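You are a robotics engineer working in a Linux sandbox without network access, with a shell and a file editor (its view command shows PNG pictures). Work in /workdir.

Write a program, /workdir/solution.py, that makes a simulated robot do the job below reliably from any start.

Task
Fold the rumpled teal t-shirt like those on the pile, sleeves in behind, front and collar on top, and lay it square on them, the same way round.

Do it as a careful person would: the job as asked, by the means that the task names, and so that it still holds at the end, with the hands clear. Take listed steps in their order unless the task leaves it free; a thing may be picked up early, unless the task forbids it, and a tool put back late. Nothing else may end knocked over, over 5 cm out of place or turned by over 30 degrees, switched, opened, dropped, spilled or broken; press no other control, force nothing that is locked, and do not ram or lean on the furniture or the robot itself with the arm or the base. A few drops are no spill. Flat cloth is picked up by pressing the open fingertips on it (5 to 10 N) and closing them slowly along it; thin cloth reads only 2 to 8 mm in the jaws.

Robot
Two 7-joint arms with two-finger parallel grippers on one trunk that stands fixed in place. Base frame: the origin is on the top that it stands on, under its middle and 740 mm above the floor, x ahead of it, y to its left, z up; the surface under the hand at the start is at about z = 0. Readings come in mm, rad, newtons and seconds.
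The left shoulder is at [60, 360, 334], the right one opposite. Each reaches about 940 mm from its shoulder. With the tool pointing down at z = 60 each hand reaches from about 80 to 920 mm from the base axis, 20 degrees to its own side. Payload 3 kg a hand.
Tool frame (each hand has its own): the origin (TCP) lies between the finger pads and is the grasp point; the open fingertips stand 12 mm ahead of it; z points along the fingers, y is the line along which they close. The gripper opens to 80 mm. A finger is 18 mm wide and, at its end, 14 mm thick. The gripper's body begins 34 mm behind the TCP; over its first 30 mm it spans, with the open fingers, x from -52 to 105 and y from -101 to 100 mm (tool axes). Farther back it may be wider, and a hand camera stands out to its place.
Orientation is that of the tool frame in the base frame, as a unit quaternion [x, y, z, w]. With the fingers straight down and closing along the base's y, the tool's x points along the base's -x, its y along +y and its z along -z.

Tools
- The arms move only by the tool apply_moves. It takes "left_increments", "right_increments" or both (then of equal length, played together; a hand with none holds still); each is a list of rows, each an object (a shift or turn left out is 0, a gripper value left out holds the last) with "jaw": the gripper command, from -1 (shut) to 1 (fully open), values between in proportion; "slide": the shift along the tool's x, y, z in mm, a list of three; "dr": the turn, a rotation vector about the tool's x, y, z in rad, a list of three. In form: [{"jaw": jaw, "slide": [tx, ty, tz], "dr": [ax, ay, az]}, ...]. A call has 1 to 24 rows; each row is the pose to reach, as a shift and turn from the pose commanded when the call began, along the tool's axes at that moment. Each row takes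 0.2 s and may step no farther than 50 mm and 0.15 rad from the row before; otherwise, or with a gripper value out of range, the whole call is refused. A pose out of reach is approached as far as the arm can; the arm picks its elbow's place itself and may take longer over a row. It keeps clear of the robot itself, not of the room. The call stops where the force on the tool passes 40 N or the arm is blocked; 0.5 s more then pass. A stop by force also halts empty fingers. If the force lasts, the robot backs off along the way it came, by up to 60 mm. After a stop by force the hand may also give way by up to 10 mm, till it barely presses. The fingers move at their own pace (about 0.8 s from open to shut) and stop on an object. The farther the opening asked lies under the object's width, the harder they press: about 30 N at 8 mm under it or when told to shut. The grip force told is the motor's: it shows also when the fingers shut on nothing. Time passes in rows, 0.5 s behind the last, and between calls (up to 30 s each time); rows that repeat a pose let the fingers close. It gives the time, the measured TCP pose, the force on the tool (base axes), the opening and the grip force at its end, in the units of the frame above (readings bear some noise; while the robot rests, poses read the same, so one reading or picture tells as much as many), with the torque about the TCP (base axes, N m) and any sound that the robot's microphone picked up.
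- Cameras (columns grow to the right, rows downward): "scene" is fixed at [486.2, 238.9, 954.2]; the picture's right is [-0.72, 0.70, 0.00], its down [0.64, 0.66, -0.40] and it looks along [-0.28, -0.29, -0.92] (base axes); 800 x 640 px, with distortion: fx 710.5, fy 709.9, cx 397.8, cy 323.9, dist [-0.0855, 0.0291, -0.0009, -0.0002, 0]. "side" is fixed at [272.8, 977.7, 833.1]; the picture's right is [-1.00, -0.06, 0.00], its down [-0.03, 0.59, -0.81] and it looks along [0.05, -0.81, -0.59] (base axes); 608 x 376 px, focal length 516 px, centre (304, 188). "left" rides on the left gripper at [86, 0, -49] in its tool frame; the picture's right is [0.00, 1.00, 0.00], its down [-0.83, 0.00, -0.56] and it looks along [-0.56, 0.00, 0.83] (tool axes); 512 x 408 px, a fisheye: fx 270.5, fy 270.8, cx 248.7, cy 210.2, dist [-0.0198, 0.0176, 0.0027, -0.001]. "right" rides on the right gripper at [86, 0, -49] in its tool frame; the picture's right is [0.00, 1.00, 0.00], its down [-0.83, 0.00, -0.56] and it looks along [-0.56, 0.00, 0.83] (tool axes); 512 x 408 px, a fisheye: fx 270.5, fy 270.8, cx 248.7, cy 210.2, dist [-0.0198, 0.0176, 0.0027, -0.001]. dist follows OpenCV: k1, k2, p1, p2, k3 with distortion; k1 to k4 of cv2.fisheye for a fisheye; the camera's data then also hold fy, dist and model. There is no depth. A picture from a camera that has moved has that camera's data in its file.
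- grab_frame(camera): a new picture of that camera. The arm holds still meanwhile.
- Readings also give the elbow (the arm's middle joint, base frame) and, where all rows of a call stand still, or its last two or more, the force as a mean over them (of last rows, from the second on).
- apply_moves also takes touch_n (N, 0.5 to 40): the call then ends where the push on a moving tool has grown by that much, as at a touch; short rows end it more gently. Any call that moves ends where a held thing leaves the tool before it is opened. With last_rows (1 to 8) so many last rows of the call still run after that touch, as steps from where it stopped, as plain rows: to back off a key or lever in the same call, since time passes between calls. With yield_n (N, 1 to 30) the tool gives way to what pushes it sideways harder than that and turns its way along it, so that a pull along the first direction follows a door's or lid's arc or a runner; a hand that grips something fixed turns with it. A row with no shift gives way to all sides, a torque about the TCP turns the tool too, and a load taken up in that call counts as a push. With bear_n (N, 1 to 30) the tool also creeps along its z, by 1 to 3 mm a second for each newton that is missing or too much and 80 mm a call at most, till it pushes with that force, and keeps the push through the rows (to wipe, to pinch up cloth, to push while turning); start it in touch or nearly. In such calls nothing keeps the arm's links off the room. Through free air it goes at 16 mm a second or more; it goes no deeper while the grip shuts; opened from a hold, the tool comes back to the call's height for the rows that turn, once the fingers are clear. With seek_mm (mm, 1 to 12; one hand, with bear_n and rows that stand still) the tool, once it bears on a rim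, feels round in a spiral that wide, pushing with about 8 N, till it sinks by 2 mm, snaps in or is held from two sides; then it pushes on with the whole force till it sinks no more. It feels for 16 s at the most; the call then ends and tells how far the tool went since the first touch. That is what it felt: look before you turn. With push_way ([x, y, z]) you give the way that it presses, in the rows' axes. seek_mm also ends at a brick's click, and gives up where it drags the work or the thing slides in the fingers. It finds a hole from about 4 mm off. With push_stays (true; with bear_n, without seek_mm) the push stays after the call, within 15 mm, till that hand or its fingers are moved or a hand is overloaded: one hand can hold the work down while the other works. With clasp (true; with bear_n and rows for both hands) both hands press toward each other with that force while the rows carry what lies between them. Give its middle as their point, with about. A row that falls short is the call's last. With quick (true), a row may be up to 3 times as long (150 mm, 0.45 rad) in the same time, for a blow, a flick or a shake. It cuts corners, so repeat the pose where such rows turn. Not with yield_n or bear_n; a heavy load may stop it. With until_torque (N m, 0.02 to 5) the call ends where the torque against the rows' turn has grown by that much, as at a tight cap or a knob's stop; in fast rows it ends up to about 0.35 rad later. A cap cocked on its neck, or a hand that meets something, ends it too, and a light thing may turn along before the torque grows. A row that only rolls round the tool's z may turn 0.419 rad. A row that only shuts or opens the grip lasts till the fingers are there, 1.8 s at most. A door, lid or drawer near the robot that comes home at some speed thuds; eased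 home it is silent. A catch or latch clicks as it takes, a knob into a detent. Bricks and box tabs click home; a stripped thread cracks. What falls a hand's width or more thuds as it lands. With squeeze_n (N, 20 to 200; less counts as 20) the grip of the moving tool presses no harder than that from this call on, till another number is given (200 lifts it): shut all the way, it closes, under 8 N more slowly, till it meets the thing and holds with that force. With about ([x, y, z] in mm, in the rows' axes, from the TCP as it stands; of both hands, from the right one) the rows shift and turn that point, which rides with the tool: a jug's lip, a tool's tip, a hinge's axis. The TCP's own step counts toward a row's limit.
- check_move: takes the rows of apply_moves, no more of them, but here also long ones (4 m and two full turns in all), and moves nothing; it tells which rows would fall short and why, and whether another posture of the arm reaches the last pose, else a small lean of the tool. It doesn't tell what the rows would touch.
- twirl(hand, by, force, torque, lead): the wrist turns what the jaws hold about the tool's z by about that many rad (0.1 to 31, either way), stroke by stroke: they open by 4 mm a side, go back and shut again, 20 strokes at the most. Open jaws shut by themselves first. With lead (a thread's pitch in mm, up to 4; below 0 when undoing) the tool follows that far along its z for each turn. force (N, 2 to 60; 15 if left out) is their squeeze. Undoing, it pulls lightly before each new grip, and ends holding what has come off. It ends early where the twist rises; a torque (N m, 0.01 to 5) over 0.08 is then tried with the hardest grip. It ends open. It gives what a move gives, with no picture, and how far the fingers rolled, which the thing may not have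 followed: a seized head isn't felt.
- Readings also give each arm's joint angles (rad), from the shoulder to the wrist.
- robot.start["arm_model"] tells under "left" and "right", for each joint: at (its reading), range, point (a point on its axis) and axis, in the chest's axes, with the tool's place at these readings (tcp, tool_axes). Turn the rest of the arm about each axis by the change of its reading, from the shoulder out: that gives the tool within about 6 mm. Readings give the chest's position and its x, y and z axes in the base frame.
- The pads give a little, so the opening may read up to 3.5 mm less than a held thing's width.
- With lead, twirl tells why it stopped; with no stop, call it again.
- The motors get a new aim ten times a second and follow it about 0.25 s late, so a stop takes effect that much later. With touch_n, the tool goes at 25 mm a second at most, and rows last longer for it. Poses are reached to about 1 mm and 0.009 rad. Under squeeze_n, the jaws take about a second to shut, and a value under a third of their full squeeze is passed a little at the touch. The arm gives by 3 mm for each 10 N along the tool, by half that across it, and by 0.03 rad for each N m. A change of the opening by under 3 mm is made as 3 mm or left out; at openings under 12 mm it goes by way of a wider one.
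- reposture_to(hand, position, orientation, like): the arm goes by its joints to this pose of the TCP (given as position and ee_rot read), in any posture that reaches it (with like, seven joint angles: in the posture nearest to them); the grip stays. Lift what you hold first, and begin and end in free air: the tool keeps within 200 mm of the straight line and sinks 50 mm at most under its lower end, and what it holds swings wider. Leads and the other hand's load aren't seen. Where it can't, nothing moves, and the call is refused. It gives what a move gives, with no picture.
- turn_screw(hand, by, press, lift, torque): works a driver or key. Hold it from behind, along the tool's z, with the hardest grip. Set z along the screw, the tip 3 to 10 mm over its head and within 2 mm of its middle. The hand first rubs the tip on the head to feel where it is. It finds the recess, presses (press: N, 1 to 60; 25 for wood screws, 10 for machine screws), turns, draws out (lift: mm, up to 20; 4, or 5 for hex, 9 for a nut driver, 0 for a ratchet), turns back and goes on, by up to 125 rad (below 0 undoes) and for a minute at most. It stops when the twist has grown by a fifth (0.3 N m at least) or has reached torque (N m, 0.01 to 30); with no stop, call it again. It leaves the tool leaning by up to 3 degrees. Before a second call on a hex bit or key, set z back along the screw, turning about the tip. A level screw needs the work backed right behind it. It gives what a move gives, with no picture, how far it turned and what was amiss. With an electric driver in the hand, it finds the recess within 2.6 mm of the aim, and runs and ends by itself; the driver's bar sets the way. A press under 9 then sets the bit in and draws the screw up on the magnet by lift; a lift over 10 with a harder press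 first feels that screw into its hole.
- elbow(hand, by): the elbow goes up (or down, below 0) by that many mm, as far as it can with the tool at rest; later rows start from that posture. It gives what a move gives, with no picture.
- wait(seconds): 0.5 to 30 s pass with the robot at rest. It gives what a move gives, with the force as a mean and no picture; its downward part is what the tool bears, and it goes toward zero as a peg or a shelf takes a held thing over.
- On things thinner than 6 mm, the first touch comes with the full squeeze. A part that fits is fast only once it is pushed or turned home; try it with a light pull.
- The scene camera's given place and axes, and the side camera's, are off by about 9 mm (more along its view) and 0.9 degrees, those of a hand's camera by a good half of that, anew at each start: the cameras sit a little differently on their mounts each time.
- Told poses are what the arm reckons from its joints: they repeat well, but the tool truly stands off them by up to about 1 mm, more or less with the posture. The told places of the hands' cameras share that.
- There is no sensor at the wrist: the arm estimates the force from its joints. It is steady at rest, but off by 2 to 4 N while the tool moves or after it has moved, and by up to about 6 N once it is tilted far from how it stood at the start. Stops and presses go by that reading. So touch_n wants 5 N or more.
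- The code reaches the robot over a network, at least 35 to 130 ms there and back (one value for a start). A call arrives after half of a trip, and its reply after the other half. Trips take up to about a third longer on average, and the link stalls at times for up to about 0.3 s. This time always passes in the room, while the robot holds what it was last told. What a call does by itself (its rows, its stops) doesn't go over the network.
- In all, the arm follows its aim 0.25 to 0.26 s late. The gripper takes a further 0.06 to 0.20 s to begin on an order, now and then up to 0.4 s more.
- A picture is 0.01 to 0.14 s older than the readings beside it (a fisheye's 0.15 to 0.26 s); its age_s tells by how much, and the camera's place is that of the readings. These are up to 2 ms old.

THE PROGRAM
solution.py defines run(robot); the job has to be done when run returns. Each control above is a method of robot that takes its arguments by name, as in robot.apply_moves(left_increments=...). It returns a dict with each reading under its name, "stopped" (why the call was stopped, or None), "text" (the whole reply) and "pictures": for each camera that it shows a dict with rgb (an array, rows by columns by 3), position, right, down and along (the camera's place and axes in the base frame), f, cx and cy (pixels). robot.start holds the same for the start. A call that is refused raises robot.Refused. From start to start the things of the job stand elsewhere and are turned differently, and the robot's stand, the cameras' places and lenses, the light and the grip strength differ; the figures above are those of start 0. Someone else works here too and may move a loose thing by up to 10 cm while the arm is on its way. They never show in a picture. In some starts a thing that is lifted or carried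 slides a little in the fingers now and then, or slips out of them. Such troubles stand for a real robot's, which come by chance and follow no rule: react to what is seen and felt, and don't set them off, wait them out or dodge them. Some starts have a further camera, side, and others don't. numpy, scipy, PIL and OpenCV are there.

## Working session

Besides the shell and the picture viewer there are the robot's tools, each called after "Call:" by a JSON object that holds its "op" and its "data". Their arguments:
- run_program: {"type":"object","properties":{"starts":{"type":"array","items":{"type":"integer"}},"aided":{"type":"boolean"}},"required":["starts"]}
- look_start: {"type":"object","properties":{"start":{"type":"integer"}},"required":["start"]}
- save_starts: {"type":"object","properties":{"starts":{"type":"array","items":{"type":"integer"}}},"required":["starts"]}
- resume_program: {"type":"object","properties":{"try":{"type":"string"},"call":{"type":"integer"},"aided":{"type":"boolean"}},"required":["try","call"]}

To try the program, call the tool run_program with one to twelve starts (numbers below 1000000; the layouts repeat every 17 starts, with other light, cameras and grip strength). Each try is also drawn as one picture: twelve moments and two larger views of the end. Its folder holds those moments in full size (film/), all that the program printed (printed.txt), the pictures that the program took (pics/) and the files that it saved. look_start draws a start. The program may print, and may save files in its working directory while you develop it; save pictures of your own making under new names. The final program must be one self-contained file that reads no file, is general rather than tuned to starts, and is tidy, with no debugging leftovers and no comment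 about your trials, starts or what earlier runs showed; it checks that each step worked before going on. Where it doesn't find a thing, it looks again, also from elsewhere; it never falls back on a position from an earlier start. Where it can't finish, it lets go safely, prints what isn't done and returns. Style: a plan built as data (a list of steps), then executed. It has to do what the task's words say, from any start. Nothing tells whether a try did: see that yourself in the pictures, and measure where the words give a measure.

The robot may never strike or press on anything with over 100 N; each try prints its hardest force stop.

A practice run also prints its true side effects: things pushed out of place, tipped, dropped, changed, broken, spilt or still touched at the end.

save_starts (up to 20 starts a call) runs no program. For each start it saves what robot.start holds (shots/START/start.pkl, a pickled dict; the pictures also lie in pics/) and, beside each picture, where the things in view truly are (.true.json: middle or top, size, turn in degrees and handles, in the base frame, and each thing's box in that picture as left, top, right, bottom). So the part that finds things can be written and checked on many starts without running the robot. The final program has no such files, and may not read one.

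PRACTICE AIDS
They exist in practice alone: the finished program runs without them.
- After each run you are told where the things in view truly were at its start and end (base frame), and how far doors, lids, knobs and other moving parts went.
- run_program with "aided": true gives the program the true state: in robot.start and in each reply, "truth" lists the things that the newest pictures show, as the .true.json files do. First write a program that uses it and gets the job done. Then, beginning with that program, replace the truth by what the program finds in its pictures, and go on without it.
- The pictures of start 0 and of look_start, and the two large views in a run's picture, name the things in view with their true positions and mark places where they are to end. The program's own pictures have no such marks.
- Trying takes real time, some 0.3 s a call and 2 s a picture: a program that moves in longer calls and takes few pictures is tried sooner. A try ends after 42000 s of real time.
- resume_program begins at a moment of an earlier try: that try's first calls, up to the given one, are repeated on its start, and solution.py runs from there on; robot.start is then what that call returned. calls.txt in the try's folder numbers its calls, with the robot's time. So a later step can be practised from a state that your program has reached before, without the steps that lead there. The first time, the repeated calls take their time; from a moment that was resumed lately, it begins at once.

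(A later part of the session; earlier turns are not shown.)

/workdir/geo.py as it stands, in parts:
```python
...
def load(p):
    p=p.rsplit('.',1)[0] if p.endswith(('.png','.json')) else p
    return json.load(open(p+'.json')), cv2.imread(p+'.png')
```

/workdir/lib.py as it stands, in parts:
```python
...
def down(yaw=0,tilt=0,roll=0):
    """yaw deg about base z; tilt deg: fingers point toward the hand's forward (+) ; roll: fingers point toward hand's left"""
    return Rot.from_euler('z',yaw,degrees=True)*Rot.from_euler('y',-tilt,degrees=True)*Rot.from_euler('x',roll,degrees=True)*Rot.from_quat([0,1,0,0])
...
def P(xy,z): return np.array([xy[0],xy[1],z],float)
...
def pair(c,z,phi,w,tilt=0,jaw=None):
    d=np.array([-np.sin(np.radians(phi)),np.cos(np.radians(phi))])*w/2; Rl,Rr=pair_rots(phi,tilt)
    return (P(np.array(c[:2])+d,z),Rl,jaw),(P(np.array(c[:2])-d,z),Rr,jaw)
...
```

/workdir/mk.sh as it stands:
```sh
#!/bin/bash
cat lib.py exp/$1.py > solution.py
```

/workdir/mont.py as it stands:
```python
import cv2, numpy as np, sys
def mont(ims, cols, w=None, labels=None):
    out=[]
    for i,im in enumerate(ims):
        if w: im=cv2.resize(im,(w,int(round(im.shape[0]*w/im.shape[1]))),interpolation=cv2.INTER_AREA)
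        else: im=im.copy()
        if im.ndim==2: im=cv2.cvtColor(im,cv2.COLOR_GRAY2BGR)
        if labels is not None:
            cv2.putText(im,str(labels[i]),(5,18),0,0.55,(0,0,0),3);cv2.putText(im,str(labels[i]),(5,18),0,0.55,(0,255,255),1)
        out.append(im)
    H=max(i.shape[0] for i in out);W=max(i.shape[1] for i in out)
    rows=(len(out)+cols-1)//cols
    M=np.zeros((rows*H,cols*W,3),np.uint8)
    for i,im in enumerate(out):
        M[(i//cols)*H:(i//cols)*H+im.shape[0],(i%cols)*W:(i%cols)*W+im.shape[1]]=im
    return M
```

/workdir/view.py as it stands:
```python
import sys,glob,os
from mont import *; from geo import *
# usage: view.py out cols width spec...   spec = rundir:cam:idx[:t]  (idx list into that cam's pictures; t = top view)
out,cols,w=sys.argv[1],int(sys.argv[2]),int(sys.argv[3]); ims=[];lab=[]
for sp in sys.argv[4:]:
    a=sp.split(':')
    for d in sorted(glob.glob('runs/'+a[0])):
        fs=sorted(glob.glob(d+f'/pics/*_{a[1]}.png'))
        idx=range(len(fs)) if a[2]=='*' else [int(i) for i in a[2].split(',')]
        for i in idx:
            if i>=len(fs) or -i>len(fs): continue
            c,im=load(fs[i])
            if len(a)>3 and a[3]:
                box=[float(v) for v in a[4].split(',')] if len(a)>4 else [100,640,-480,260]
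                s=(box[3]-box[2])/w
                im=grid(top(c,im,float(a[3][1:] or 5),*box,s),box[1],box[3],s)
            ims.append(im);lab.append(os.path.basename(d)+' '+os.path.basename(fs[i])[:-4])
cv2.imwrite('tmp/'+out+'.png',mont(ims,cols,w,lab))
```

View /workdir/tmp/a.png

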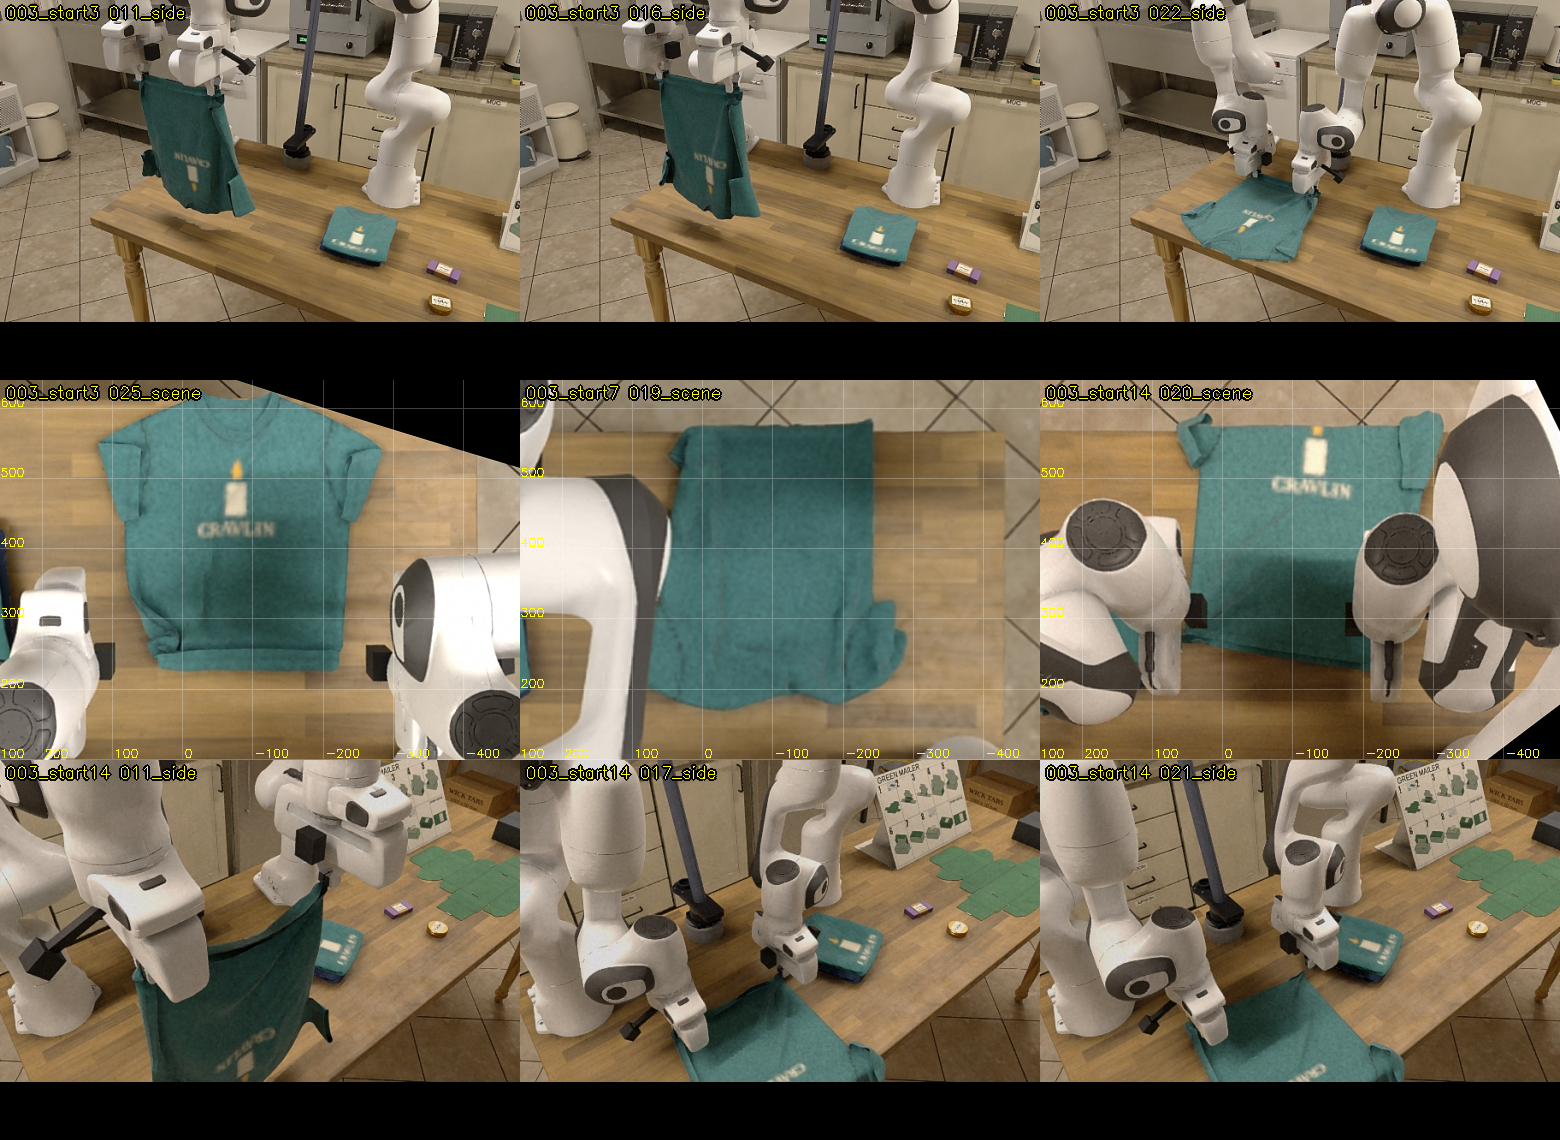

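```bash
cd /workdir
cat > kin.py <<'E'
import numpy as np, pickle
from scipy.spatial.transform import Rotation as Rot
S=pickle.load(open('shots/0/start.pkl','rb')); AM=S['arm_model']; CH=np.array([0,0,334.])
def fk(h,q):
    m=AM[h]; R=np.eye(3); t=np.zeros(3); pts=[];ax=[]
    for i in range(7):
        p=R@np.array(m['point'][i])+t; a=R@np.array(m['axis'][i]); a/=np.linalg.norm(a)
        pts.append(p+CH); ax.append(a)
        Q=Rot.from_rotvec(a*(q[i]-m['at'][i])).as_matrix(); R=Q@R; t=Q@(t-p)+p
    return R@np.array(m['tcp'])+t+CH, R@np.array(m['tool_axes']).T, np.array(pts), np.array(ax)
def ik(h,q,p,Rg,pull=0.02,it=25):
    q=np.array(q,float); lo,hi=np.array(AM[h]['range']).T; Rg=Rg.as_matrix()
    for k in range(it):
        t,R,pts,ax=fk(h,q); e=np.r_[(p-t)/1000,0.3*Rot.from_matrix(Rg@R.T).as_rotvec()]
        if k>2 and np.abs(e).max()<2e-4: break
        Jm=np.vstack([np.cross(ax,t-pts).T/1000,0.3*ax.T]); free=np.ones(7,bool)
        for _ in range(3):
            Jf=Jm*free; Pi=Jf.T@np.linalg.inv(Jf@Jf.T+1e-4*np.eye(6)); dq=Pi@e
            if k<2: dq+=(np.diag(free*1.)-Pi@Jf)@(pull*np.array([0,0,-q[2],0,-q[4],0,0]))
            b=((q+dq>hi)|(q+dq<lo))&free
            if not b.any(): break
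            free&=~b
        q=np.clip(q+dq*min(1,0.3/max(np.abs(dq).max(),1e-9)),lo,hi)
    t,R,_,_=fk(h,q)
    return q,np.linalg.norm(p-t),Rot.from_matrix(Rg@R.T).magnitude()
def spheres(h,q):
    t,R,p,ax=fk(h,q); out=[]
    def seg(a,b,r,name,n=5):
        for s in np.linspace(0,1,n): out.append((*(a+(b-a)*s),r,name))
    seg(p[0]*[1,1,0]+[0,0,30],p[0],80,0); seg(p[1]-ax[1]*60,p[1]+ax[1]*60,62,0,3)
    seg(p[0],p[2],65,1); seg(p[3]-ax[3]*50,p[3]+ax[3]*50,58,1,3)
    w=p[4]; d=ax[4]*np.sign(ax[4]@(w-p[3])); seg(w-d*384,w-d*230,58,2,4)
    seg(w-d*230,w+ax[5]*60,45,2,6); seg(w-ax[5]*10,w+ax[5]*70,52,2,3)
    z=R[:,2]; seg(t-z*265,t-z*110,48,3)
    for x in (-25,5):
        seg(t-z*62+R[:,1]*75+R[:,0]*x,t-z*62-R[:,1]*75+R[:,0]*x,28,4,7)
    seg(t-z*110+R[:,0]*30,t-z*52+R[:,0]*90,18,4,4); seg(t,t-z*30,14,5,2)
    return np.array(out)
def gap(a,b):
    d=np.linalg.norm(a[:,None,:3]-b[None,:,:3],axis=2)-a[:,None,3]-b[None,:,3]
    i,j=np.unravel_index(d.argmin(),d.shape); return d[i,j],int(a[i,4]),int(b[j,4])
def follow(wps,q=None,show=True,step=30):
    """wps: list of (left,right) with each (pos,rot,...)"""
    q=dict(q or dict(left=[0.1,0.1,0,2.0,0,1.0,-1.4],right=[0.1,0.1,0,2.0,0,1.0,-1.4])); H=('left','right')
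    cur={h:(fk(h,q[h])[0],Rot.from_matrix(fk(h,q[h])[1])) for h in H}; res=[]
    for w in wps:
        n=max(max(int(np.linalg.norm(w[i][0]-cur[h][0])/step),int((cur[h][1].inv()*w[i][1]).magnitude()/0.15)) for i,h in enumerate(H))+1
        err={h:0 for h in H}; g=(1e9,0,0); own=1e9
        for k in range(1,n+1):
            for i,h in enumerate(H):
                p=cur[h][0]+(w[i][0]-cur[h][0])*k/n; R=cur[h][1]*Rot.from_rotvec((cur[h][1].inv()*w[i][1]).as_rotvec()*k/n)
                q[h],e,a=ik(h,q[h],p,R); err[h]=max(err[h],e+a*200)
            sp={h:spheres(h,q[h]) for h in H}; g=min(g,gap(sp['left'],sp['right']))
            own=min([own]+[gap(sp[h][sp[h][:,4]>=3],sp[h][sp[h][:,4]==0])[0] for h in H])
        cur={h:(w[i][0],w[i][1]) for i,h in enumerate(H)}; res.append((err['left'],err['right'],g[0],own))
        if show: print(np.round(w[0][0]),np.round(w[1][0]),'err %.0f %.0f gap %.0f (%d,%d) own %.0f'%(err['left'],err['right'],*g,own),np.round(q['left'],1),np.round(q['right'],1))
    return q,np.array(res)
E
cat > t1.py <<'E'
from kin import *; from lib import *
print(fk('left',[0.543, 0.66, 0.199, 2.065, -0.248, 0.435, 0.935])[0], fk('right',[0.065, 0.426, 0.166, 2.599, -0.119, 0.094, 0.337])[0])
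for h in ('left','right'):
    t,R,_,_=fk(h,[0.1,0.1,0,2.0,0,1.0,-1.4]); print(t,R.round(2))
q0=dict(left=[0.1,0.1,0,2.0,0,1.0,-1.4],right=[0.1,0.1,0,2.0,0,1.0,-1.4])
print('exp d'); follow([pair([500,-150],450,0,275),pair([400,-120],60,0,275),pair([260,-80],25,0,275),pair([260,-80],115,0,275)],q0)
print('H3 worst'); 
for t in (0,20):
  q,_=follow([pair([450,-300],200,10,218),pair([430,-100],450,45,218),pair([420,0],440,90,218),pair([420,-200],220,90,218,-t/2),pair([420,-410],30,90,218,-t),pair([420,-410],100,90,218,-t)],q0)
print('H worst')
q,_=follow([pair([450,-300],200,10,218),pair([600,-150],450,20,218),pair([400,-220],220,20,218,-10),pair([215,-300],30,20,218,-22),pair([240,-290],100,20,218,-22)],q0)
print('tuck near')
q,_=follow([pair([450,-230],200,0,380),pair([310,-230],100,0,380,-15),pair([310,-230],14,0,380,-10),pair([450,-230],170,0,380),pair([310,-230],14,0,380,-10)],q0)
print('final')
for c,ph in (([540,290],16),([563,172],0),([395,360],5),([375,271],26),([400,105],-32)):
    q,_=follow([pair([420,-230],200,0,240),pair([400,-230],100,-90,140),pair([400,-230],14,-90,140),pair([400,-200],300,-80,140),pair(np.array(c)-230*np.array([np.cos(np.radians(ph)),np.sin(np.radians(ph))]),300,ph,140),pair(c,60,ph,140,-20)],q0)
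E
python3 t1.py
```

```text
[477.12985824 -40.76825095  14.47241379] [ 469.83768488 -239.22872259   14.31523717]
[640.35524569 301.7633589  314.39815811] [[-0.07  1.    0.04]
 [ 1.    0.07 -0.  ]
 [-0.01  0.04 -1.  ]]
[ 640.45384678 -301.71630756  314.37798133] [[-0.07 -1.    0.04]
 [-1.    0.07  0.  ]
 [-0.01 -0.04 -1.  ]]
exp d
[500. -12. 450.] [ 500. -288.  450.] err 0 0 gap 141 (3,2) own 304 [ 0.4  0.   0.3  1.7 -0.   1.4 -0.9] [ 0.1 -0.4  0.   2.1  0.   1.4 -1.4]
[400.  18.  60.] [ 400. -258.   60.] err 0 0 gap 142 (3,2) own 175 [ 0.6  0.4  0.2  2.4 -0.2  0.3 -0.7] [ 0.2  0.1  0.1  2.8 -0.1  0.2 -1.2]
[260.  58.  25.] [ 260. -218.   25.] err 0 0 gap 169 (4,4) own 79 [ 0.9  0.3  0.   2.8 -0.3  0.1 -0.4] [ 1.   0.3 -0.6  3.  -1.  -0.2 -0.2]
[260.  58. 115.] [ 260. -218.  115.] err 0 13 gap 163 (4,4) own 78 [ 0.7 -0.1  0.3  2.8  0.   0.4 -0.6] [-1.5  1.5  1.5  3.  -1.6  1.5 -0.1]
H3 worst
[ 431. -193.  200.] [ 469. -407.  200.] err 0 0 gap 45 (3,2) own 225 [ 0.8  0.5  0.3  1.7 -0.2  0.9 -0.3] [-0.  -0.2 -0.1  2.7 -0.   0.7 -1.8]
[353. -23. 450.] [ 507. -177.  450.] err 0 0 gap 28 (3,2) own 227 [ 0.7 -0.3  0.2  2.   0.   1.4  0.1] [ 0.3 -0.3  0.1  2.   0.   1.4 -2. ]
[311.   0. 440.] [529.  -0. 440.] err 0 0 gap -4 (3,2) own 304 [ 0.7 -0.4  0.2  2.2  0.1  1.3  0.9] [ 0.4  0.1  0.2  1.7 -0.   1.4 -2.5]
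[ 311. -200.  220.] [ 529. -200.  220.] err 0 0 gap -29 (3,2) own 310 [ 0.9  0.3  0.3  1.9 -0.1  0.9  1.2] [ 0.3  0.   0.   2.4 -0.   0.8 -2.8]
[ 311. -410.   30.] [ 529. -410.   30.] err 10 0 gap -25 (3,2) own 336 [ 1.2  1.4  0.1  0.5 -0.1  1.2  1.3] [-0.   0.4 -0.1  2.5  0.1  0.3 -3.3]
[ 311. -410.  100.] [ 529. -410.  100.] err 8 0 gap 2 (2,2) own 336 [ 1.3  1.4  0.   0.4 -0.   1.3  1.3] [-0.   0.2 -0.1  2.5  0.1  0.4 -3.3]
[ 431. -193.  200.] [ 469. -407.  200.] err 0 0 gap 45 (3,2) own 225 [ 0.8  0.5  0.3  1.7 -0.2  0.9 -0.3] [-0.  -0.2 -0.1  2.7 -0.   0.7 -1.8]
[353. -23. 450.] [ 507. -177.  450.] err 0 0 gap 28 (3,2) own 227 [ 0.7 -0.3  0.2  2.   0.   1.4  0.1] [ 0.3 -0.3  0.1  2.   0.   1.4 -2. ]
[311.   0. 440.] [529.  -0. 440.] err 0 0 gap -4 (3,2) own 304 [ 0.7 -0.4  0.2  2.2  0.1  1.3  0.9] [ 0.4  0.1  0.2  1.7 -0.   1.4 -2.5]
[ 311. -200.  220.] [ 529. -200.  220.] err 0 0 gap -14 (3,2) own 309 [ 0.8  0.3  0.3  2.1 -0.   0.6  1.1] [ 0.3  0.   0.1  2.3 -0.2  0.9 -2.6]
[ 311. -410.   30.] [ 529. -410.   30.] err 0 0 gap -13 (3,2) own 336 [ 1.1  1.1  0.2  1.2 -0.1  0.5  1.2] [ 0.2  0.5 -0.3  2.4 -0.7  0.4 -2.5]
[ 311. -410.  100.] [ 529. -410.  100.] err 0 0 gap 1 (3,2) own 336 [ 1.1  1.   0.2  1.3 -0.1  0.6  1.2] [ 0.2  0.2 -0.2  2.5 -0.6  0.5 -2.6]
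H worst
[ 431. -193.  200.] [ 469. -407.  200.] err 0 0 gap 45 (3,2) own 225 [ 0.8  0.5  0.3  1.7 -0.2  0.9 -0.3] [-0.  -0.2 -0.1  2.7 -0.   0.7 -1.8]
[563. -48. 450.] [ 637. -252.  450.] err 0 0 gap 46 (3,2) own 238 [ 0.6  0.3  0.1  1.4 -0.   1.5 -0.5] [ 0.1  0.1  0.1  1.7 -0.   1.4 -1.7]
[ 363. -118.  220.] [ 437. -322.  220.] err 0 0 gap 51 (3,2) own 206 [ 0.8  0.2  0.2  2.1  0.2  0.9 -0.4] [ 0.1 -0.2  0.   2.6 -0.   0.9 -1.8]
[ 178. -198.   30.] [ 252. -402.   30.] err 0 1 gap 41 (4,0) own 37 [ 0.9  0.6  0.4  2.1  0.4  0.4 -0.3] [-1.2  0.2  0.8  3.  -0.9  0.5 -1.4]
[ 203. -188.  100.] [ 277. -392.  100.] err 0 0 gap 51 (4,0) own 47 [ 0.9  0.5  0.4  2.2  0.4  0.6 -0.3] [-2.2  0.5  1.9  3.  -0.8  0.9 -1.4]
tuck near
[450. -40. 200.] [ 450. -420.  200.] err 0 0 gap 211 (3,2) own 209 [ 0.5  0.2  0.3  2.2 -0.1  0.8 -0.7] [-0.  -0.2 -0.1  2.7 -0.   0.7 -1.7]
[310. -40. 100.] [ 310. -420.  100.] err 0 0 gap 211 (3,2) own 89 [ 0.6  0.3  0.4  2.4  0.2  0.6 -0.8] [-0.1 -0.2 -0.1  3.  -0.1  0.6 -1.7]
[310. -40.  14.] [ 310. -420.   14.] err 0 0 gap 213 (3,2) own 83 [ 0.7  0.5  0.3  2.4  0.   0.4 -0.7] [-0.1  0.2 -0.1  3.  -0.2  0.1 -1.7]
[450. -40. 170.] [ 450. -420.  170.] err 0 0 gap 208 (3,2) own 100 [ 0.7  0.3  0.1  2.2 -0.1  0.7 -0.7] [-0.1 -0.2 -0.   2.7 -0.   0.6 -1.7]
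[310. -40.  14.] [ 310. -420.   14.] err 0 0 gap 208 (3,2) own 83 [ 0.7  0.5  0.2  2.4  0.1  0.4 -0.7] [-0.2  0.2 -0.1  3.  -0.2  0.1 -1.6]
final
[ 420. -110.  200.] [ 420. -350.  200.] err 0 0 gap 97 (3,2) own 177 [ 0.6  0.3  0.3  2.  -0.1  0.8 -0.6] [ 0.1 -0.3 -0.   2.8 -0.   0.7 -1.5]
[ 470. -230.  100.] [ 330. -230.  100.] err 0 0 gap 14 (4,4) own 119 [ 0.7  0.9  0.4  1.5 -0.4  0.9 -2. ] [ 0.1 -0.2  0.5  3.   0.3  0.3  0.3]
[ 470. -230.   14.] [ 330. -230.   14.] err 0 0 gap 24 (2,3) own 124 [ 0.7  1.   0.3  1.4 -0.4  0.8 -2. ] [ 0.5  0.3 -0.2  2.9 -0.7 -0.1  1. ]
[ 469. -188.  300.] [ 331. -212.  300.] err 0 0 gap 24 (2,3) own 125 [ 0.7  0.5  0.3  1.5 -0.1  1.2 -2. ] [ 0.2 -0.8  0.3  2.8  0.3  1.1  0.1]
[300. 294. 300.] [338. 159. 300.] err 0 0 gap -12 (4,4) own 79 [ 0.3 -1.   0.   3.   0.   1.2 -1. ] [ 0.6  0.2  0.5  2.  -0.1  1.  -0.7]
[521. 357.  60.] [559. 223.  60.] err 0 32 gap 29 (2,2) own 94 [ 0.2  0.4 -0.2  2.3  0.2  0.8 -1.5] [ 0.7  1.2  0.2  0.7  0.   1.4 -1. ]
[ 420. -110.  200.] [ 420. -350.  200.] err 0 0 gap 97 (3,2) own 177 [ 0.6  0.3  0.3  2.  -0.1  0.8 -0.6] [ 0.1 -0.3 -0.   2.8 -0.   0.7 -1.5]
[ 470. -230.  100.] [ 330. -230.  100.] err 0 0 gap 14 (4,4) own 119 [ 0.7  0.9  0.4  1.5 -0.4  0.9 -2. ] [ 0.1 -0.2  0.5  3.   0.3  0.3  0.3]
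[ 470. -230.   14.] [ 330. -230.   14.] err 0 0 gap 24 (2,3) own 124 [ 0.7  1.   0.3  1.4 -0.4  0.8 -2. ] [ 0.5  0.3 -0.2  2.9 -0.7 -0.1  1. ]
[ 469. -188.  300.] [ 331. -212.  300.] err 0 0 gap 24 (2,3) own 125 [ 0.7  0.5  0.3  1.5 -0.1  1.2 -2. ] [ 0.2 -0.8  0.3  2.8  0.3  1.1  0.1]
[333. 242. 300.] [333. 102. 300.] err 0 0 gap 1 (4,4) own 122 [ 0.4 -0.8  0.   2.9  0.   1.1 -1.2] [ 0.6  0.   0.4  2.2 -0.   1.  -0.5]
[563. 242.  60.] [563. 102.  60.] err 0 0 gap 34 (4,4) own 139 [ 0.3  0.5 -0.1  2.1  0.1  0.9 -1.5] [ 0.5  0.9  0.2  1.3  0.   1.2 -0.9]
[ 420. -110.  200.] [ 420. -350.  200.] err 0 0 gap 97 (3,2) own 177 [ 0.6  0.3  0.3  2.  -0.1  0.8 -0.6] [ 0.1 -0.3 -0.   2.8 -0.   0.7 -1.5]
[ 470. -230.  100.] [ 330. -230.  100.] err 0 0 gap 14 (4,4) own 119 [ 0.7  0.9  0.4  1.5 -0.4  0.9 -2. ] [ 0.1 -0.2  0.5  3.   0.3  0.3  0.3]
[ 470. -230.   14.] [ 330. -230.   14.] err 0 0 gap 24 (2,3) own 124 [ 0.7  1.   0.3  1.4 -0.4  0.8 -2. ] [ 0.5  0.3 -0.2  2.9 -0.7 -0.1  1. ]
[ 469. -188.  300.] [ 331. -212.  300.] err 0 0 gap 24 (2,3) own 125 [ 0.7  0.5  0.3  1.5 -0.1  1.2 -2. ] [ 0.2 -0.8  0.3  2.8  0.3  1.1  0.1]
[160. 410. 300.] [172. 270. 300.] err 47 0 gap -56 (0,4) own -25 [-0.4 -1.6 -0.   3.  -0.   1.7 -1.9] [ 0.9  0.4  0.6  1.7 -0.2  1.1 -0.1]
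[389. 430.  60.] [401. 290.  60.] err 49 0 gap -25 (0,4) own -19 [ 1.4 -1.2 -1.8  2.6 -1.3  1.4 -0.8] [ 0.8  1.1  0.4  1.  -0.1  1.2 -0.6]
[ 420. -110.  200.] [ 420. -350.  200.] err 0 0 gap 97 (3,2) own 177 [ 0.6  0.3  0.3  2.  -0.1  0.8 -0.6] [ 0.1 -0.3 -0.   2.8 -0.   0.7 -1.5]
[ 470. -230.  100.] [ 330. -230.  100.] err 0 0 gap 14 (4,4) own 119 [ 0.7  0.9  0.4  1.5 -0.4  0.9 -2. ] [ 0.1 -0.2  0.5  3.   0.3  0.3  0.3]
[ 470. -230.   14.] [ 330. -230.   14.] err 0 0 gap 24 (2,3) own 124 [ 0.7  1.   0.3  1.4 -0.4  0.8 -2. ] [ 0.5  0.3 -0.2  2.9 -0.7 -0.1  1. ]
[ 469. -188.  300.] [ 331. -212.  300.] err 0 0 gap 24 (2,3) own 125 [ 0.7  0.5  0.3  1.5 -0.1  1.2 -2. ] [ 0.2 -0.8  0.3  2.8  0.3  1.1  0.1]
[138. 233. 300.] [199. 107. 300.] err 19 0 gap -22 (4,4) own -22 [ 0.3 -1.7  0.5  3.   0.5  1.8 -0.8] [ 0.8 -0.2  0.4  2.3  0.1  1.  -0.8]
[344. 334.  60.] [406. 208.  60.] err 41 0 gap -21 (2,2) own -12 [-1.4 -1.5  1.7  2.7  1.5  1.8 -2.1] [ 0.8  0.9  0.2  1.4 -0.   1.2 -1. ]
[ 420. -110.  200.] [ 420. -350.  200.] err 0 0 gap 97 (3,2) own 177 [ 0.6  0.3  0.3  2.  -0.1  0.8 -0.6] [ 0.1 -0.3 -0.   2.8 -0.   0.7 -1.5]
[ 470. -230.  100.] [ 330. -230.  100.] err 0 0 gap 14 (4,4) own 119 [ 0.7  0.9  0.4  1.5 -0.4  0.9 -2. ] [ 0.1 -0.2  0.5  3.   0.3  0.3  0.3]
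[ 470. -230.   14.] [ 330. -230.   14.] err 0 0 gap 24 (2,3) own 124 [ 0.7  1.   0.3  1.4 -0.4  0.8 -2. ] [ 0.5  0.3 -0.2  2.9 -0.7 -0.1  1. ]
[ 469. -188.  300.] [ 331. -212.  300.] err 0 0 gap 24 (2,3) own 125 [ 0.7  0.5  0.3  1.5 -0.1  1.2 -2. ] [ 0.2 -0.8  0.3  2.8  0.3  1.1  0.1]
[242. 286. 300.] [168. 168. 300.] err 0 0 gap 1 (2,3) own 9 [-0.2 -1.4  0.5  3.   0.5  1.5 -2.3] [ 0.6  0.   0.7  2.1 -0.   1.   0.4]
[437. 164.  60.] [363.  46.  60.] err 0 0 gap 2 (2,3) own 23 [-0.4  0.5  0.8  2.4 -0.6  0.9 -1.2] [ 0.4  0.5  0.4  2.3  0.3  0.5 -0.5]
```

```bash
cd /workdir; cat > t2.py <<'E'
import json,glob,numpy as np,pickle
from geo import *
for i in range(17):
    th={}
    for f in glob.glob(f'shots/{i}/pics/*.true.json'):
        for t in json.load(open(f))['things']: th[t['name']]=t
    p=th['folded teal t-shirt']; a=np.radians(p['yaw']); R=np.array([[np.cos(a),-np.sin(a)],[np.sin(a),np.cos(a)]])
    C=np.array(p['centre'][:2])+np.array([[-1,-1],[-1,1],[1,1],[1,-1]])*[94.5,114.5]@R.T
    s=pickle.load(open(f'shots/{i}/start.pkl','rb'))
    print(i,p['centre'][:2],p['yaw']-90,'minY',C[C[:,1].argmin()].round(),'tin',th.get('candle tin',{}).get('centre'),'L',np.round(s['left_position']),'R',np.round(s['right_position']),'cam',s['pictures']['scene']['position'].round(), [k for k in th if 'shirt' not in k and k not in('candle tin','wax bar')])
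E
python3 t2.py
cat >> lib.py <<'E'
def pair2(c,z,phi,w,tilt=0,lean=0,jaw=None):
    """tilt, lean: number or (left,right); lean>0: tops apart"""
    d=np.array([-np.sin(np.radians(phi)),np.cos(np.radians(phi))])*w/2
    tl,ln=np.broadcast_to(tilt,2),np.broadcast_to(lean,2); out=[]
    for i,s in enumerate((1,-1)):
        R=Rot.from_euler('z',phi,degrees=True)*Rot.from_euler('y',-tl[i],degrees=True)*Rot.from_euler('x',-s*ln[i],degrees=True)*down(-90*s)
        out.append((P(np.array(c[:2])+s*d,z),R,jaw))
    return tuple(out)
E
cat > t1.py <<'E'
from kin import *; from lib import *
q0=dict(left=[0.1,0.1,0,2.0,0,1.0,-1.4],right=[0.1,0.1,0,2.0,0,1.0,-1.4])
print('H3 worst'); 
for l in (15,25):
  q,_=follow([pair2([450,-300],200,10,218),pair2([430,-100],450,45,218,0,l),pair2([420,0],440,90,218,0,l),pair2([420,-200],220,90,218,-10,l),pair2([420,-410],35,90,218,(-22,0),l),pair2([420,-410],100,90,218,(-22,0),l)],q0)
print('H4 worst')
q,_=follow([pair2([450,-300],200,10,218),pair2([400,-350],450,-30,218,0),pair2([400,-440],440,-80,218,(-40,-20),0),pair2([410,-240],220,-90,218,(-30,-20),(0,-10)),pair2([420,-40],30,-90,218,-20)],q0)
print('final phi+90')
for l in (10,20):
  q,_=follow([pair2([420,-230],200,0,240),pair2([410,-230],100,90,140,0,l),pair2([410,-230],14,90,140,0,l),pair2([410,-200],300,80,140,0,l)],q0)
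print('final')
for c,ph,t1 in (([540,290],16,(-20,0)),([395,360],5,-20),([375,271],26,-20),([400,105],-32,-20)):
    q,_=follow([pair2([400,-230],100,-90,140,0,10),pair2([420,-100],300,-45,140,0,10),pair2(np.array(c)-60*np.array([np.cos(np.radians(ph)),np.sin(np.radians(ph))]),300,ph,140,-30,10),pair2(np.array(c)-205*np.array([np.cos(np.radians(ph)),np.sin(np.radians(ph))]),275,ph,140,(-65,-50),10),pair2(c,60,ph,140,t1,10)],q0)
E
python3 t1.py | cut -c1-200
```

```text
0 [388.0, 212.0] 28.0 minY [331.  75.] tin None L [517. 108. 318.] R [ 430. -334.  273.] cam [486. 239. 954.] []
1 [433.0, 261.0] 16.0 minY [349. 139.] tin None L [543.  92. 308.] R [ 514. -293.  304.] cam [  91. -168.  948.] []
2 [338.0, 114.0] -14.0 minY [426.  -5.] tin None L [557. -53. 297.] R [ 369. -565.  247.] cam [ 131.   15. 1040.] []
3 [322.0, 339.0] 5.0 minY [216. 235.] tin None L [630. 268. 320.] R [ 637. -260.  269.] cam [ 508.  -34. 1059.] []
4 [449.0, 172.0] 0.0 minY [564.  78.] tin None L [560.  24. 348.] R [ 470. -377.  298.] cam [ 204. -192.  962.] []
5 [402.0, 224.0] 23.0 minY [334.  92.] tin None L [626. 120. 330.] R [ 570. -402.  327.] cam [  43.  -48. 1007.] []
6 [337.0, 130.0] 16.0 minY [253.   8.] tin None L [621. -42. 269.] R [ 459. -490.  323.] cam [ 235. -113. 1043.] []
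7 [280.0, 350.0] 5.0 minY [174. 246.] tin [430.0, 580.0, 10.0] L [497. 257. 252.] R [ 695. -359.  253.] cam [ 278.  355. 1098.] []
8 [342.0, 222.0] -29.0 minY [396.  84.] tin None L [568.  78. 254.] R [ 429. -359.  337.] cam [ 208. -150. 1004.] []
9 [303.0, 164.0] -32.0 minY [350.  23.] tin None L [565.  86. 324.] R [ 481. -375.  308.] cam [ 166. -212.  992.] []
10 [305.0, 182.0] -27.0 minY [364.  46.] tin None L [604.   6. 305.] R [ 522. -422.  249.] cam [ 344. -213. 1042.] []
11 [402.0, 186.0] -6.0 minY [506.  80.] tin None L [621.  55. 246.] R [ 549. -387.  288.] cam [  96. -109.  992.] []
12 [307.0, 198.0] -23.0 minY [375.  66.] tin None L [557.  51. 328.] R [ 471. -366.  345.] cam [  82. -333. 1325.] []
13 [297.0, 157.0] 26.0 minY [236.  22.] tin None L [622. -14. 257.] R [ 695. -361.  257.] cam [ 246.  -70. 1071.] []
14 [272.0, 221.0] 26.0 minY [211.  86.] tin None L [610.  85. 282.] R [ 516. -414.  251.] cam [ -12. -152. 1004.] []
15 [388.0, 137.0] -9.0 minY [486.  26.] tin None L [602.  94. 264.] R [ 435. -437.  318.] cam [ 134. -236.  964.] []
16 [416.0, 243.0] 26.0 minY [355. 108.] tin [480.0, 480.0, 10.0] L [654. 160. 274.] R [ 412. -331.  268.] cam [ 691.   38. 1335.] []
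H3 worst
[ 431. -193.  200.] [ 469. -407.  200.] err 0 0 gap 45 (3,2) own 225 [ 0.8  0.5  0.3  1.7 -0.2  0.9 -0.3] [-0.  -0.2 -0.1  2.7 -0.   0.7 -1.8]
[353. -23. 450.] [ 507. -177.  450.] err 0 0 gap 46 (3,2) own 228 [ 0.7 -0.4  0.2  2.3  0.   1.   0.1] [ 0.3 -0.2  0.   2.   0.2  1.5 -2.1]
[311.   0. 440.] [529.  -0. 440.] err 0 0 gap 85 (3,2) own 294 [ 0.6 -0.5  0.4  2.3 -0.   1.2  1. ] [ 0.5  0.3  0.2  1.4  0.1  1.7 -2.5]
[ 311. -200.  220.] [ 529. -200.  220.] err 0 0 gap 56 (2,2) own 299 [ 0.7  0.3  0.5  2.1 -0.6  0.6  1.6] [ 0.3  0.2  0.   2.1 -0.1  1.2 -2.7]
[ 311. -410.   35.] [ 529. -410.   35.] err 0 0 gap 50 (2,2) own 353 [ 1.1  1.1  0.2  1.2 -0.7  0.4  1.8] [ 0.   0.5 -0.1  2.3  0.   0.7 -3.3]
[ 311. -410.  100.] [ 529. -410.  100.] err 0 0 gap 58 (4,0) own 353 [ 1.1  1.   0.2  1.3 -0.6  0.5  1.7] [ 0.   0.3 -0.1  2.3  0.   0.8 -3.2]
[ 431. -193.  200.] [ 469. -407.  200.] err 0 0 gap 45 (3,2) own 225 [ 0.8  0.5  0.3  1.7 -0.2  0.9 -0.3] [-0.  -0.2 -0.1  2.7 -0.   0.7 -1.8]
[353. -23. 450.] [ 507. -177.  450.] err 0 0 gap 49 (3,2) own 228 [ 0.7 -0.5  0.2  2.4  0.1  0.8  0.1] [ 0.3 -0.1 -0.   1.9  0.4  1.6 -2.2]
[311.   0. 440.] [529.  -0. 440.] err 0 0 gap 114 (4,1) own 286 [ 0.5 -0.6  0.5  2.4 -0.1  1.   1. ] [ 0.5  0.4  0.1  1.3  0.2  1.9 -2.5]
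[ 311. -200.  220.] [ 529. -200.  220.] err 0 0 gap 71 (3,1) own 288 [ 0.5  0.3  0.7  2.1 -1.   0.7  2. ] [ 0.3  0.3  0.   2.  -0.   1.4 -2.8]
[ 311. -410.   35.] [ 529. -410.   35.] err 0 0 gap 17 (3,0) own 365 [ 1.3  1.1 -0.   1.2 -0.8  0.4  2. ] [ 0.   0.5 -0.1  2.1  0.   0.9 -3.2]
[ 311. -410.  100.] [ 529. -410.  100.] err 0 0 gap 17 (3,0) own 365 [ 1.3  1.   0.   1.3 -0.7  0.5  2. ] [ 0.   0.4 -0.1  2.2  0.   1.  -3.2]
H4 worst
[ 431. -193.  200.] [ 469. -407.  200.] err 0 0 gap 45 (3,2) own 225 [ 0.8  0.5  0.3  1.7 -0.2  0.9 -0.3] [-0.  -0.2 -0.1  2.7 -0.   0.7 -1.8]
[ 454. -256.  450.] [ 346. -444.  450.] err 0 0 gap 47 (3,2) own 168 [ 0.9  0.9  0.2  0.5 -0.2  1.8 -1.1] [-0.2 -0.8 -0.   2.5 -0.   1.5 -1.3]
[ 507. -421.  440.] [ 293. -459.  440.] err 292 0 gap 66 (3,2) own 153 [ 1.   0.9  0.3  0.5 -0.5  1.9 -1.9] [-0.5 -0.8 -0.1  2.5  0.2  1.7 -0.7]
[ 519. -240.  220.] [ 301. -240.  220.] err 272 0 gap 12 (2,3) own 60 [ 1.1  1.2 -0.3  0.5  0.   1.8 -2.2] [-0.1 -0.7  0.4  3.   0.8  1.1 -0.3]
[529. -40.  30.] [311. -40.  30.] err 190 0 gap 17 (2,3) own 102 [ 0.8  1.3 -0.   0.4 -0.2  1.8 -2.3] [ 0.4  0.5  0.5  2.5  2.  -0.  -1.1]
final phi+90
[ 420. -110.  200.] [ 420. -350.  200.] err 0 0 gap 97 (3,2) own 177 [ 0.6  0.3  0.3  2.  -0.1  0.8 -0.6] [ 0.1 -0.3 -0.   2.8 -0.   0.7 -1.5]
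[ 340. -230.  100.] [ 480. -230.  100.] err 0 0 gap -39 (3,2) own 183 [ 1.2  0.6 -0.1  1.9 -0.2  0.6  1.3] [ 0.3  0.2 -0.   2.5  0.1  0.6 -2.9]
[ 340. -230.   14.] [ 480. -230.   14.] err 0 0 gap -20 (2,2) own 302 [ 1.2  0.8 -0.1  1.8 -0.2  0.5  1.3] [ 0.3  0.4  0.   2.4  0.1  0.4 -2.9]
[ 341. -188.  300.] [ 479. -212.  300.] err 0 0 gap -19 (3,2) own 293 [ 1.2  0.2 -0.1  1.9 -0.2  0.9  1. ] [ 0.3 -0.2  0.   2.3  0.1  1.1 -2.7]
[ 420. -110.  200.] [ 420. -350.  200.] err 0 0 gap 97 (3,2) own 177 [ 0.6  0.3  0.3  2.  -0.1  0.8 -0.6] [ 0.1 -0.3 -0.   2.8 -0.   0.7 -1.5]
[ 340. -230.  100.] [ 480. -230.  100.] err 0 0 gap 3 (3,2) own 183 [ 1.4  0.6 -0.2  1.9 -0.4  0.5  1.5] [ 0.3  0.3 -0.   2.4  0.1  0.9 -3. ]
[ 340. -230.   14.] [ 480. -230.   14.] err 0 0 gap 25 (2,2) own 313 [ 1.4  0.8 -0.2  1.8 -0.4  0.4  1.6] [ 0.3  0.5  0.   2.3  0.1  0.7 -3. ]
[ 341. -188.  300.] [ 479. -212.  300.] err 0 0 gap 27 (2,2) own 303 [ 1.4  0.2 -0.2  2.  -0.4  0.8  1.2] [ 0.3 -0.1 -0.   2.2  0.2  1.3 -2.8]
final
[ 470. -230.  100.] [ 330. -230.  100.] err 0 0 gap 48 (4,4) own 102 [ 0.7  0.9  0.3  1.3 -0.1  1.  -2.1] [-0.5 -0.2  1.3  3.   1.   0.1 -0.2]
[469. -51. 300.] [ 371. -149.  300.] err 0 0 gap 46 (4,4) own 119 [ 0.5  0.1  0.2  2.   0.2  1.  -1.7] [-0.  -0.7  0.6  2.7  0.6  0.9 -0.6]
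[463. 341. 300.] [502. 206. 300.] err 0 2 gap 37 (4,4) own 196 [ 0.1 -0.1 -0.2  2.3  0.3  1.5 -1.4] [ 0.6  1.1  0.5  0.5 -0.   1.9 -0.8]
[324. 301. 275.] [362. 166. 275.] err 0 0 gap 56 (4,4) own 175 [ 0.1 -0.1 -0.2  2.4  0.4  1.9 -1.4] [ 0.4  0.7  0.6  1.4  0.3  1.7 -0.8]
[521. 357.  60.] [559. 223.  60.] err 0 0 gap 56 (4,4) own 188 [ 0.1  0.4 -0.1  2.3  0.4  0.8 -1.7] [ 0.6  1.   0.3  1.3 -0.1  0.8 -1. ]
[ 470. -230.  100.] [ 330. -230.  100.] err 0 0 gap 48 (4,4) own 102 [ 0.7  0.9  0.3  1.3 -0.1  1.  -2.1] [-0.5 -0.2  1.3  3.   1.   0.1 -0.2]
[469. -51. 300.] [ 371. -149.  300.] err 0 0 gap 46 (4,4) own 119 [ 0.5  0.1  0.2  2.   0.2  1.  -1.7] [-0.  -0.7  0.6  2.7  0.6  0.9 -0.6]
[329. 425. 300.] [341. 285. 300.] err 0 0 gap 43 (4,4) own 142 [-0.  -0.5 -0.3  2.6 -0.   1.6 -1.6] [ 0.6  0.7  0.7  1.3  0.1  1.4 -0.5]
[185. 412. 275.] [197. 272. 275.] err 0 0 gap 50 (0,4) own 42 [-0.1 -0.4 -0.3  2.7 -0.1  1.9 -1.6] [ 0.5  0.6  0.8  1.6  0.5  1.3 -0.5]
[389. 430.  60.] [401. 290.  60.] err 0 0 gap 56 (4,4) own 61 [-0.1  0.2 -0.2  2.7  0.3  0.7 -1.9] [ 0.7  1.   0.4  1.3  0.1  1.  -0.7]
[ 470. -230.  100.] [ 330. -230.  100.] err 0 0 gap 48 (4,4) own 102 [ 0.7  0.9  0.3  1.3 -0.1  1.  -2.1] [-0.5 -0.2  1.3  3.   1.   0.1 -0.2]
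[469. -51. 300.] [ 371. -149.  300.] err 0 0 gap 46 (4,4) own 119 [ 0.5  0.1  0.2  2.   0.2  1.  -1.7] [-0.  -0.7  0.6  2.7  0.6  0.9 -0.6]
[290. 308. 300.] [352. 182. 300.] err 0 0 gap 30 (4,4) own 99 [ 0.1 -0.7 -0.2  2.8  0.3  1.5 -1.2] [ 0.4  0.5  0.6  1.5  0.1  1.5 -0.9]
[160. 244. 275.] [221. 118. 275.] err 0 0 gap 56 (4,4) own -5 [ 0.2 -0.7 -0.2  3.   0.5  1.8 -1.1] [ 0.4  0.4  0.7  1.9  0.4  1.6 -1. ]
[344. 334.  60.] [406. 208.  60.] err 0 0 gap 56 (4,4) own 6 [ 0.2  0.1 -0.2  2.9  0.7  0.5 -1.7] [ 0.6  0.9  0.4  1.5  0.   1.  -1.1]
[ 470. -230.  100.] [ 330. -230.  100.] err 0 0 gap 48 (4,4) own 102 [ 0.7  0.9  0.3  1.3 -0.1  1.  -2.1] [-0.5 -0.2  1.3  3.   1.   0.1 -0.2]
[469. -51. 300.] [ 371. -149.  300.] err 0 0 gap 46 (4,4) own 119 [ 0.5  0.1  0.2  2.   0.2  1.  -1.7] [-0.  -0.7  0.6  2.7  0.6  0.9 -0.6]
[386. 196. 300.] [312.  77. 300.] err 0 0 gap 55 (4,4) own 181 [ 0.4 -0.2  0.   2.3  0.1  1.5 -1.7] [ 0.3 -0.2  0.6  2.4  0.8  1.  -0.6]
[263. 273. 275.] [189. 154. 275.] err 0 0 gap 56 (4,4) own 128 [ 0.4 -0.1  0.   2.5  0.   1.9 -1.6] [ 0.5 -0.   0.6  2.4  1.2  0.9 -0.7]
[437. 164.  60.] [363.  46.  60.] err 0 0 gap 56 (4,4) own 147 [ 0.4  0.4  0.1  2.4  0.2  0.8 -1.8] [ 0.5  0.4  0.4  2.4  0.8  0.3 -0.8]
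```

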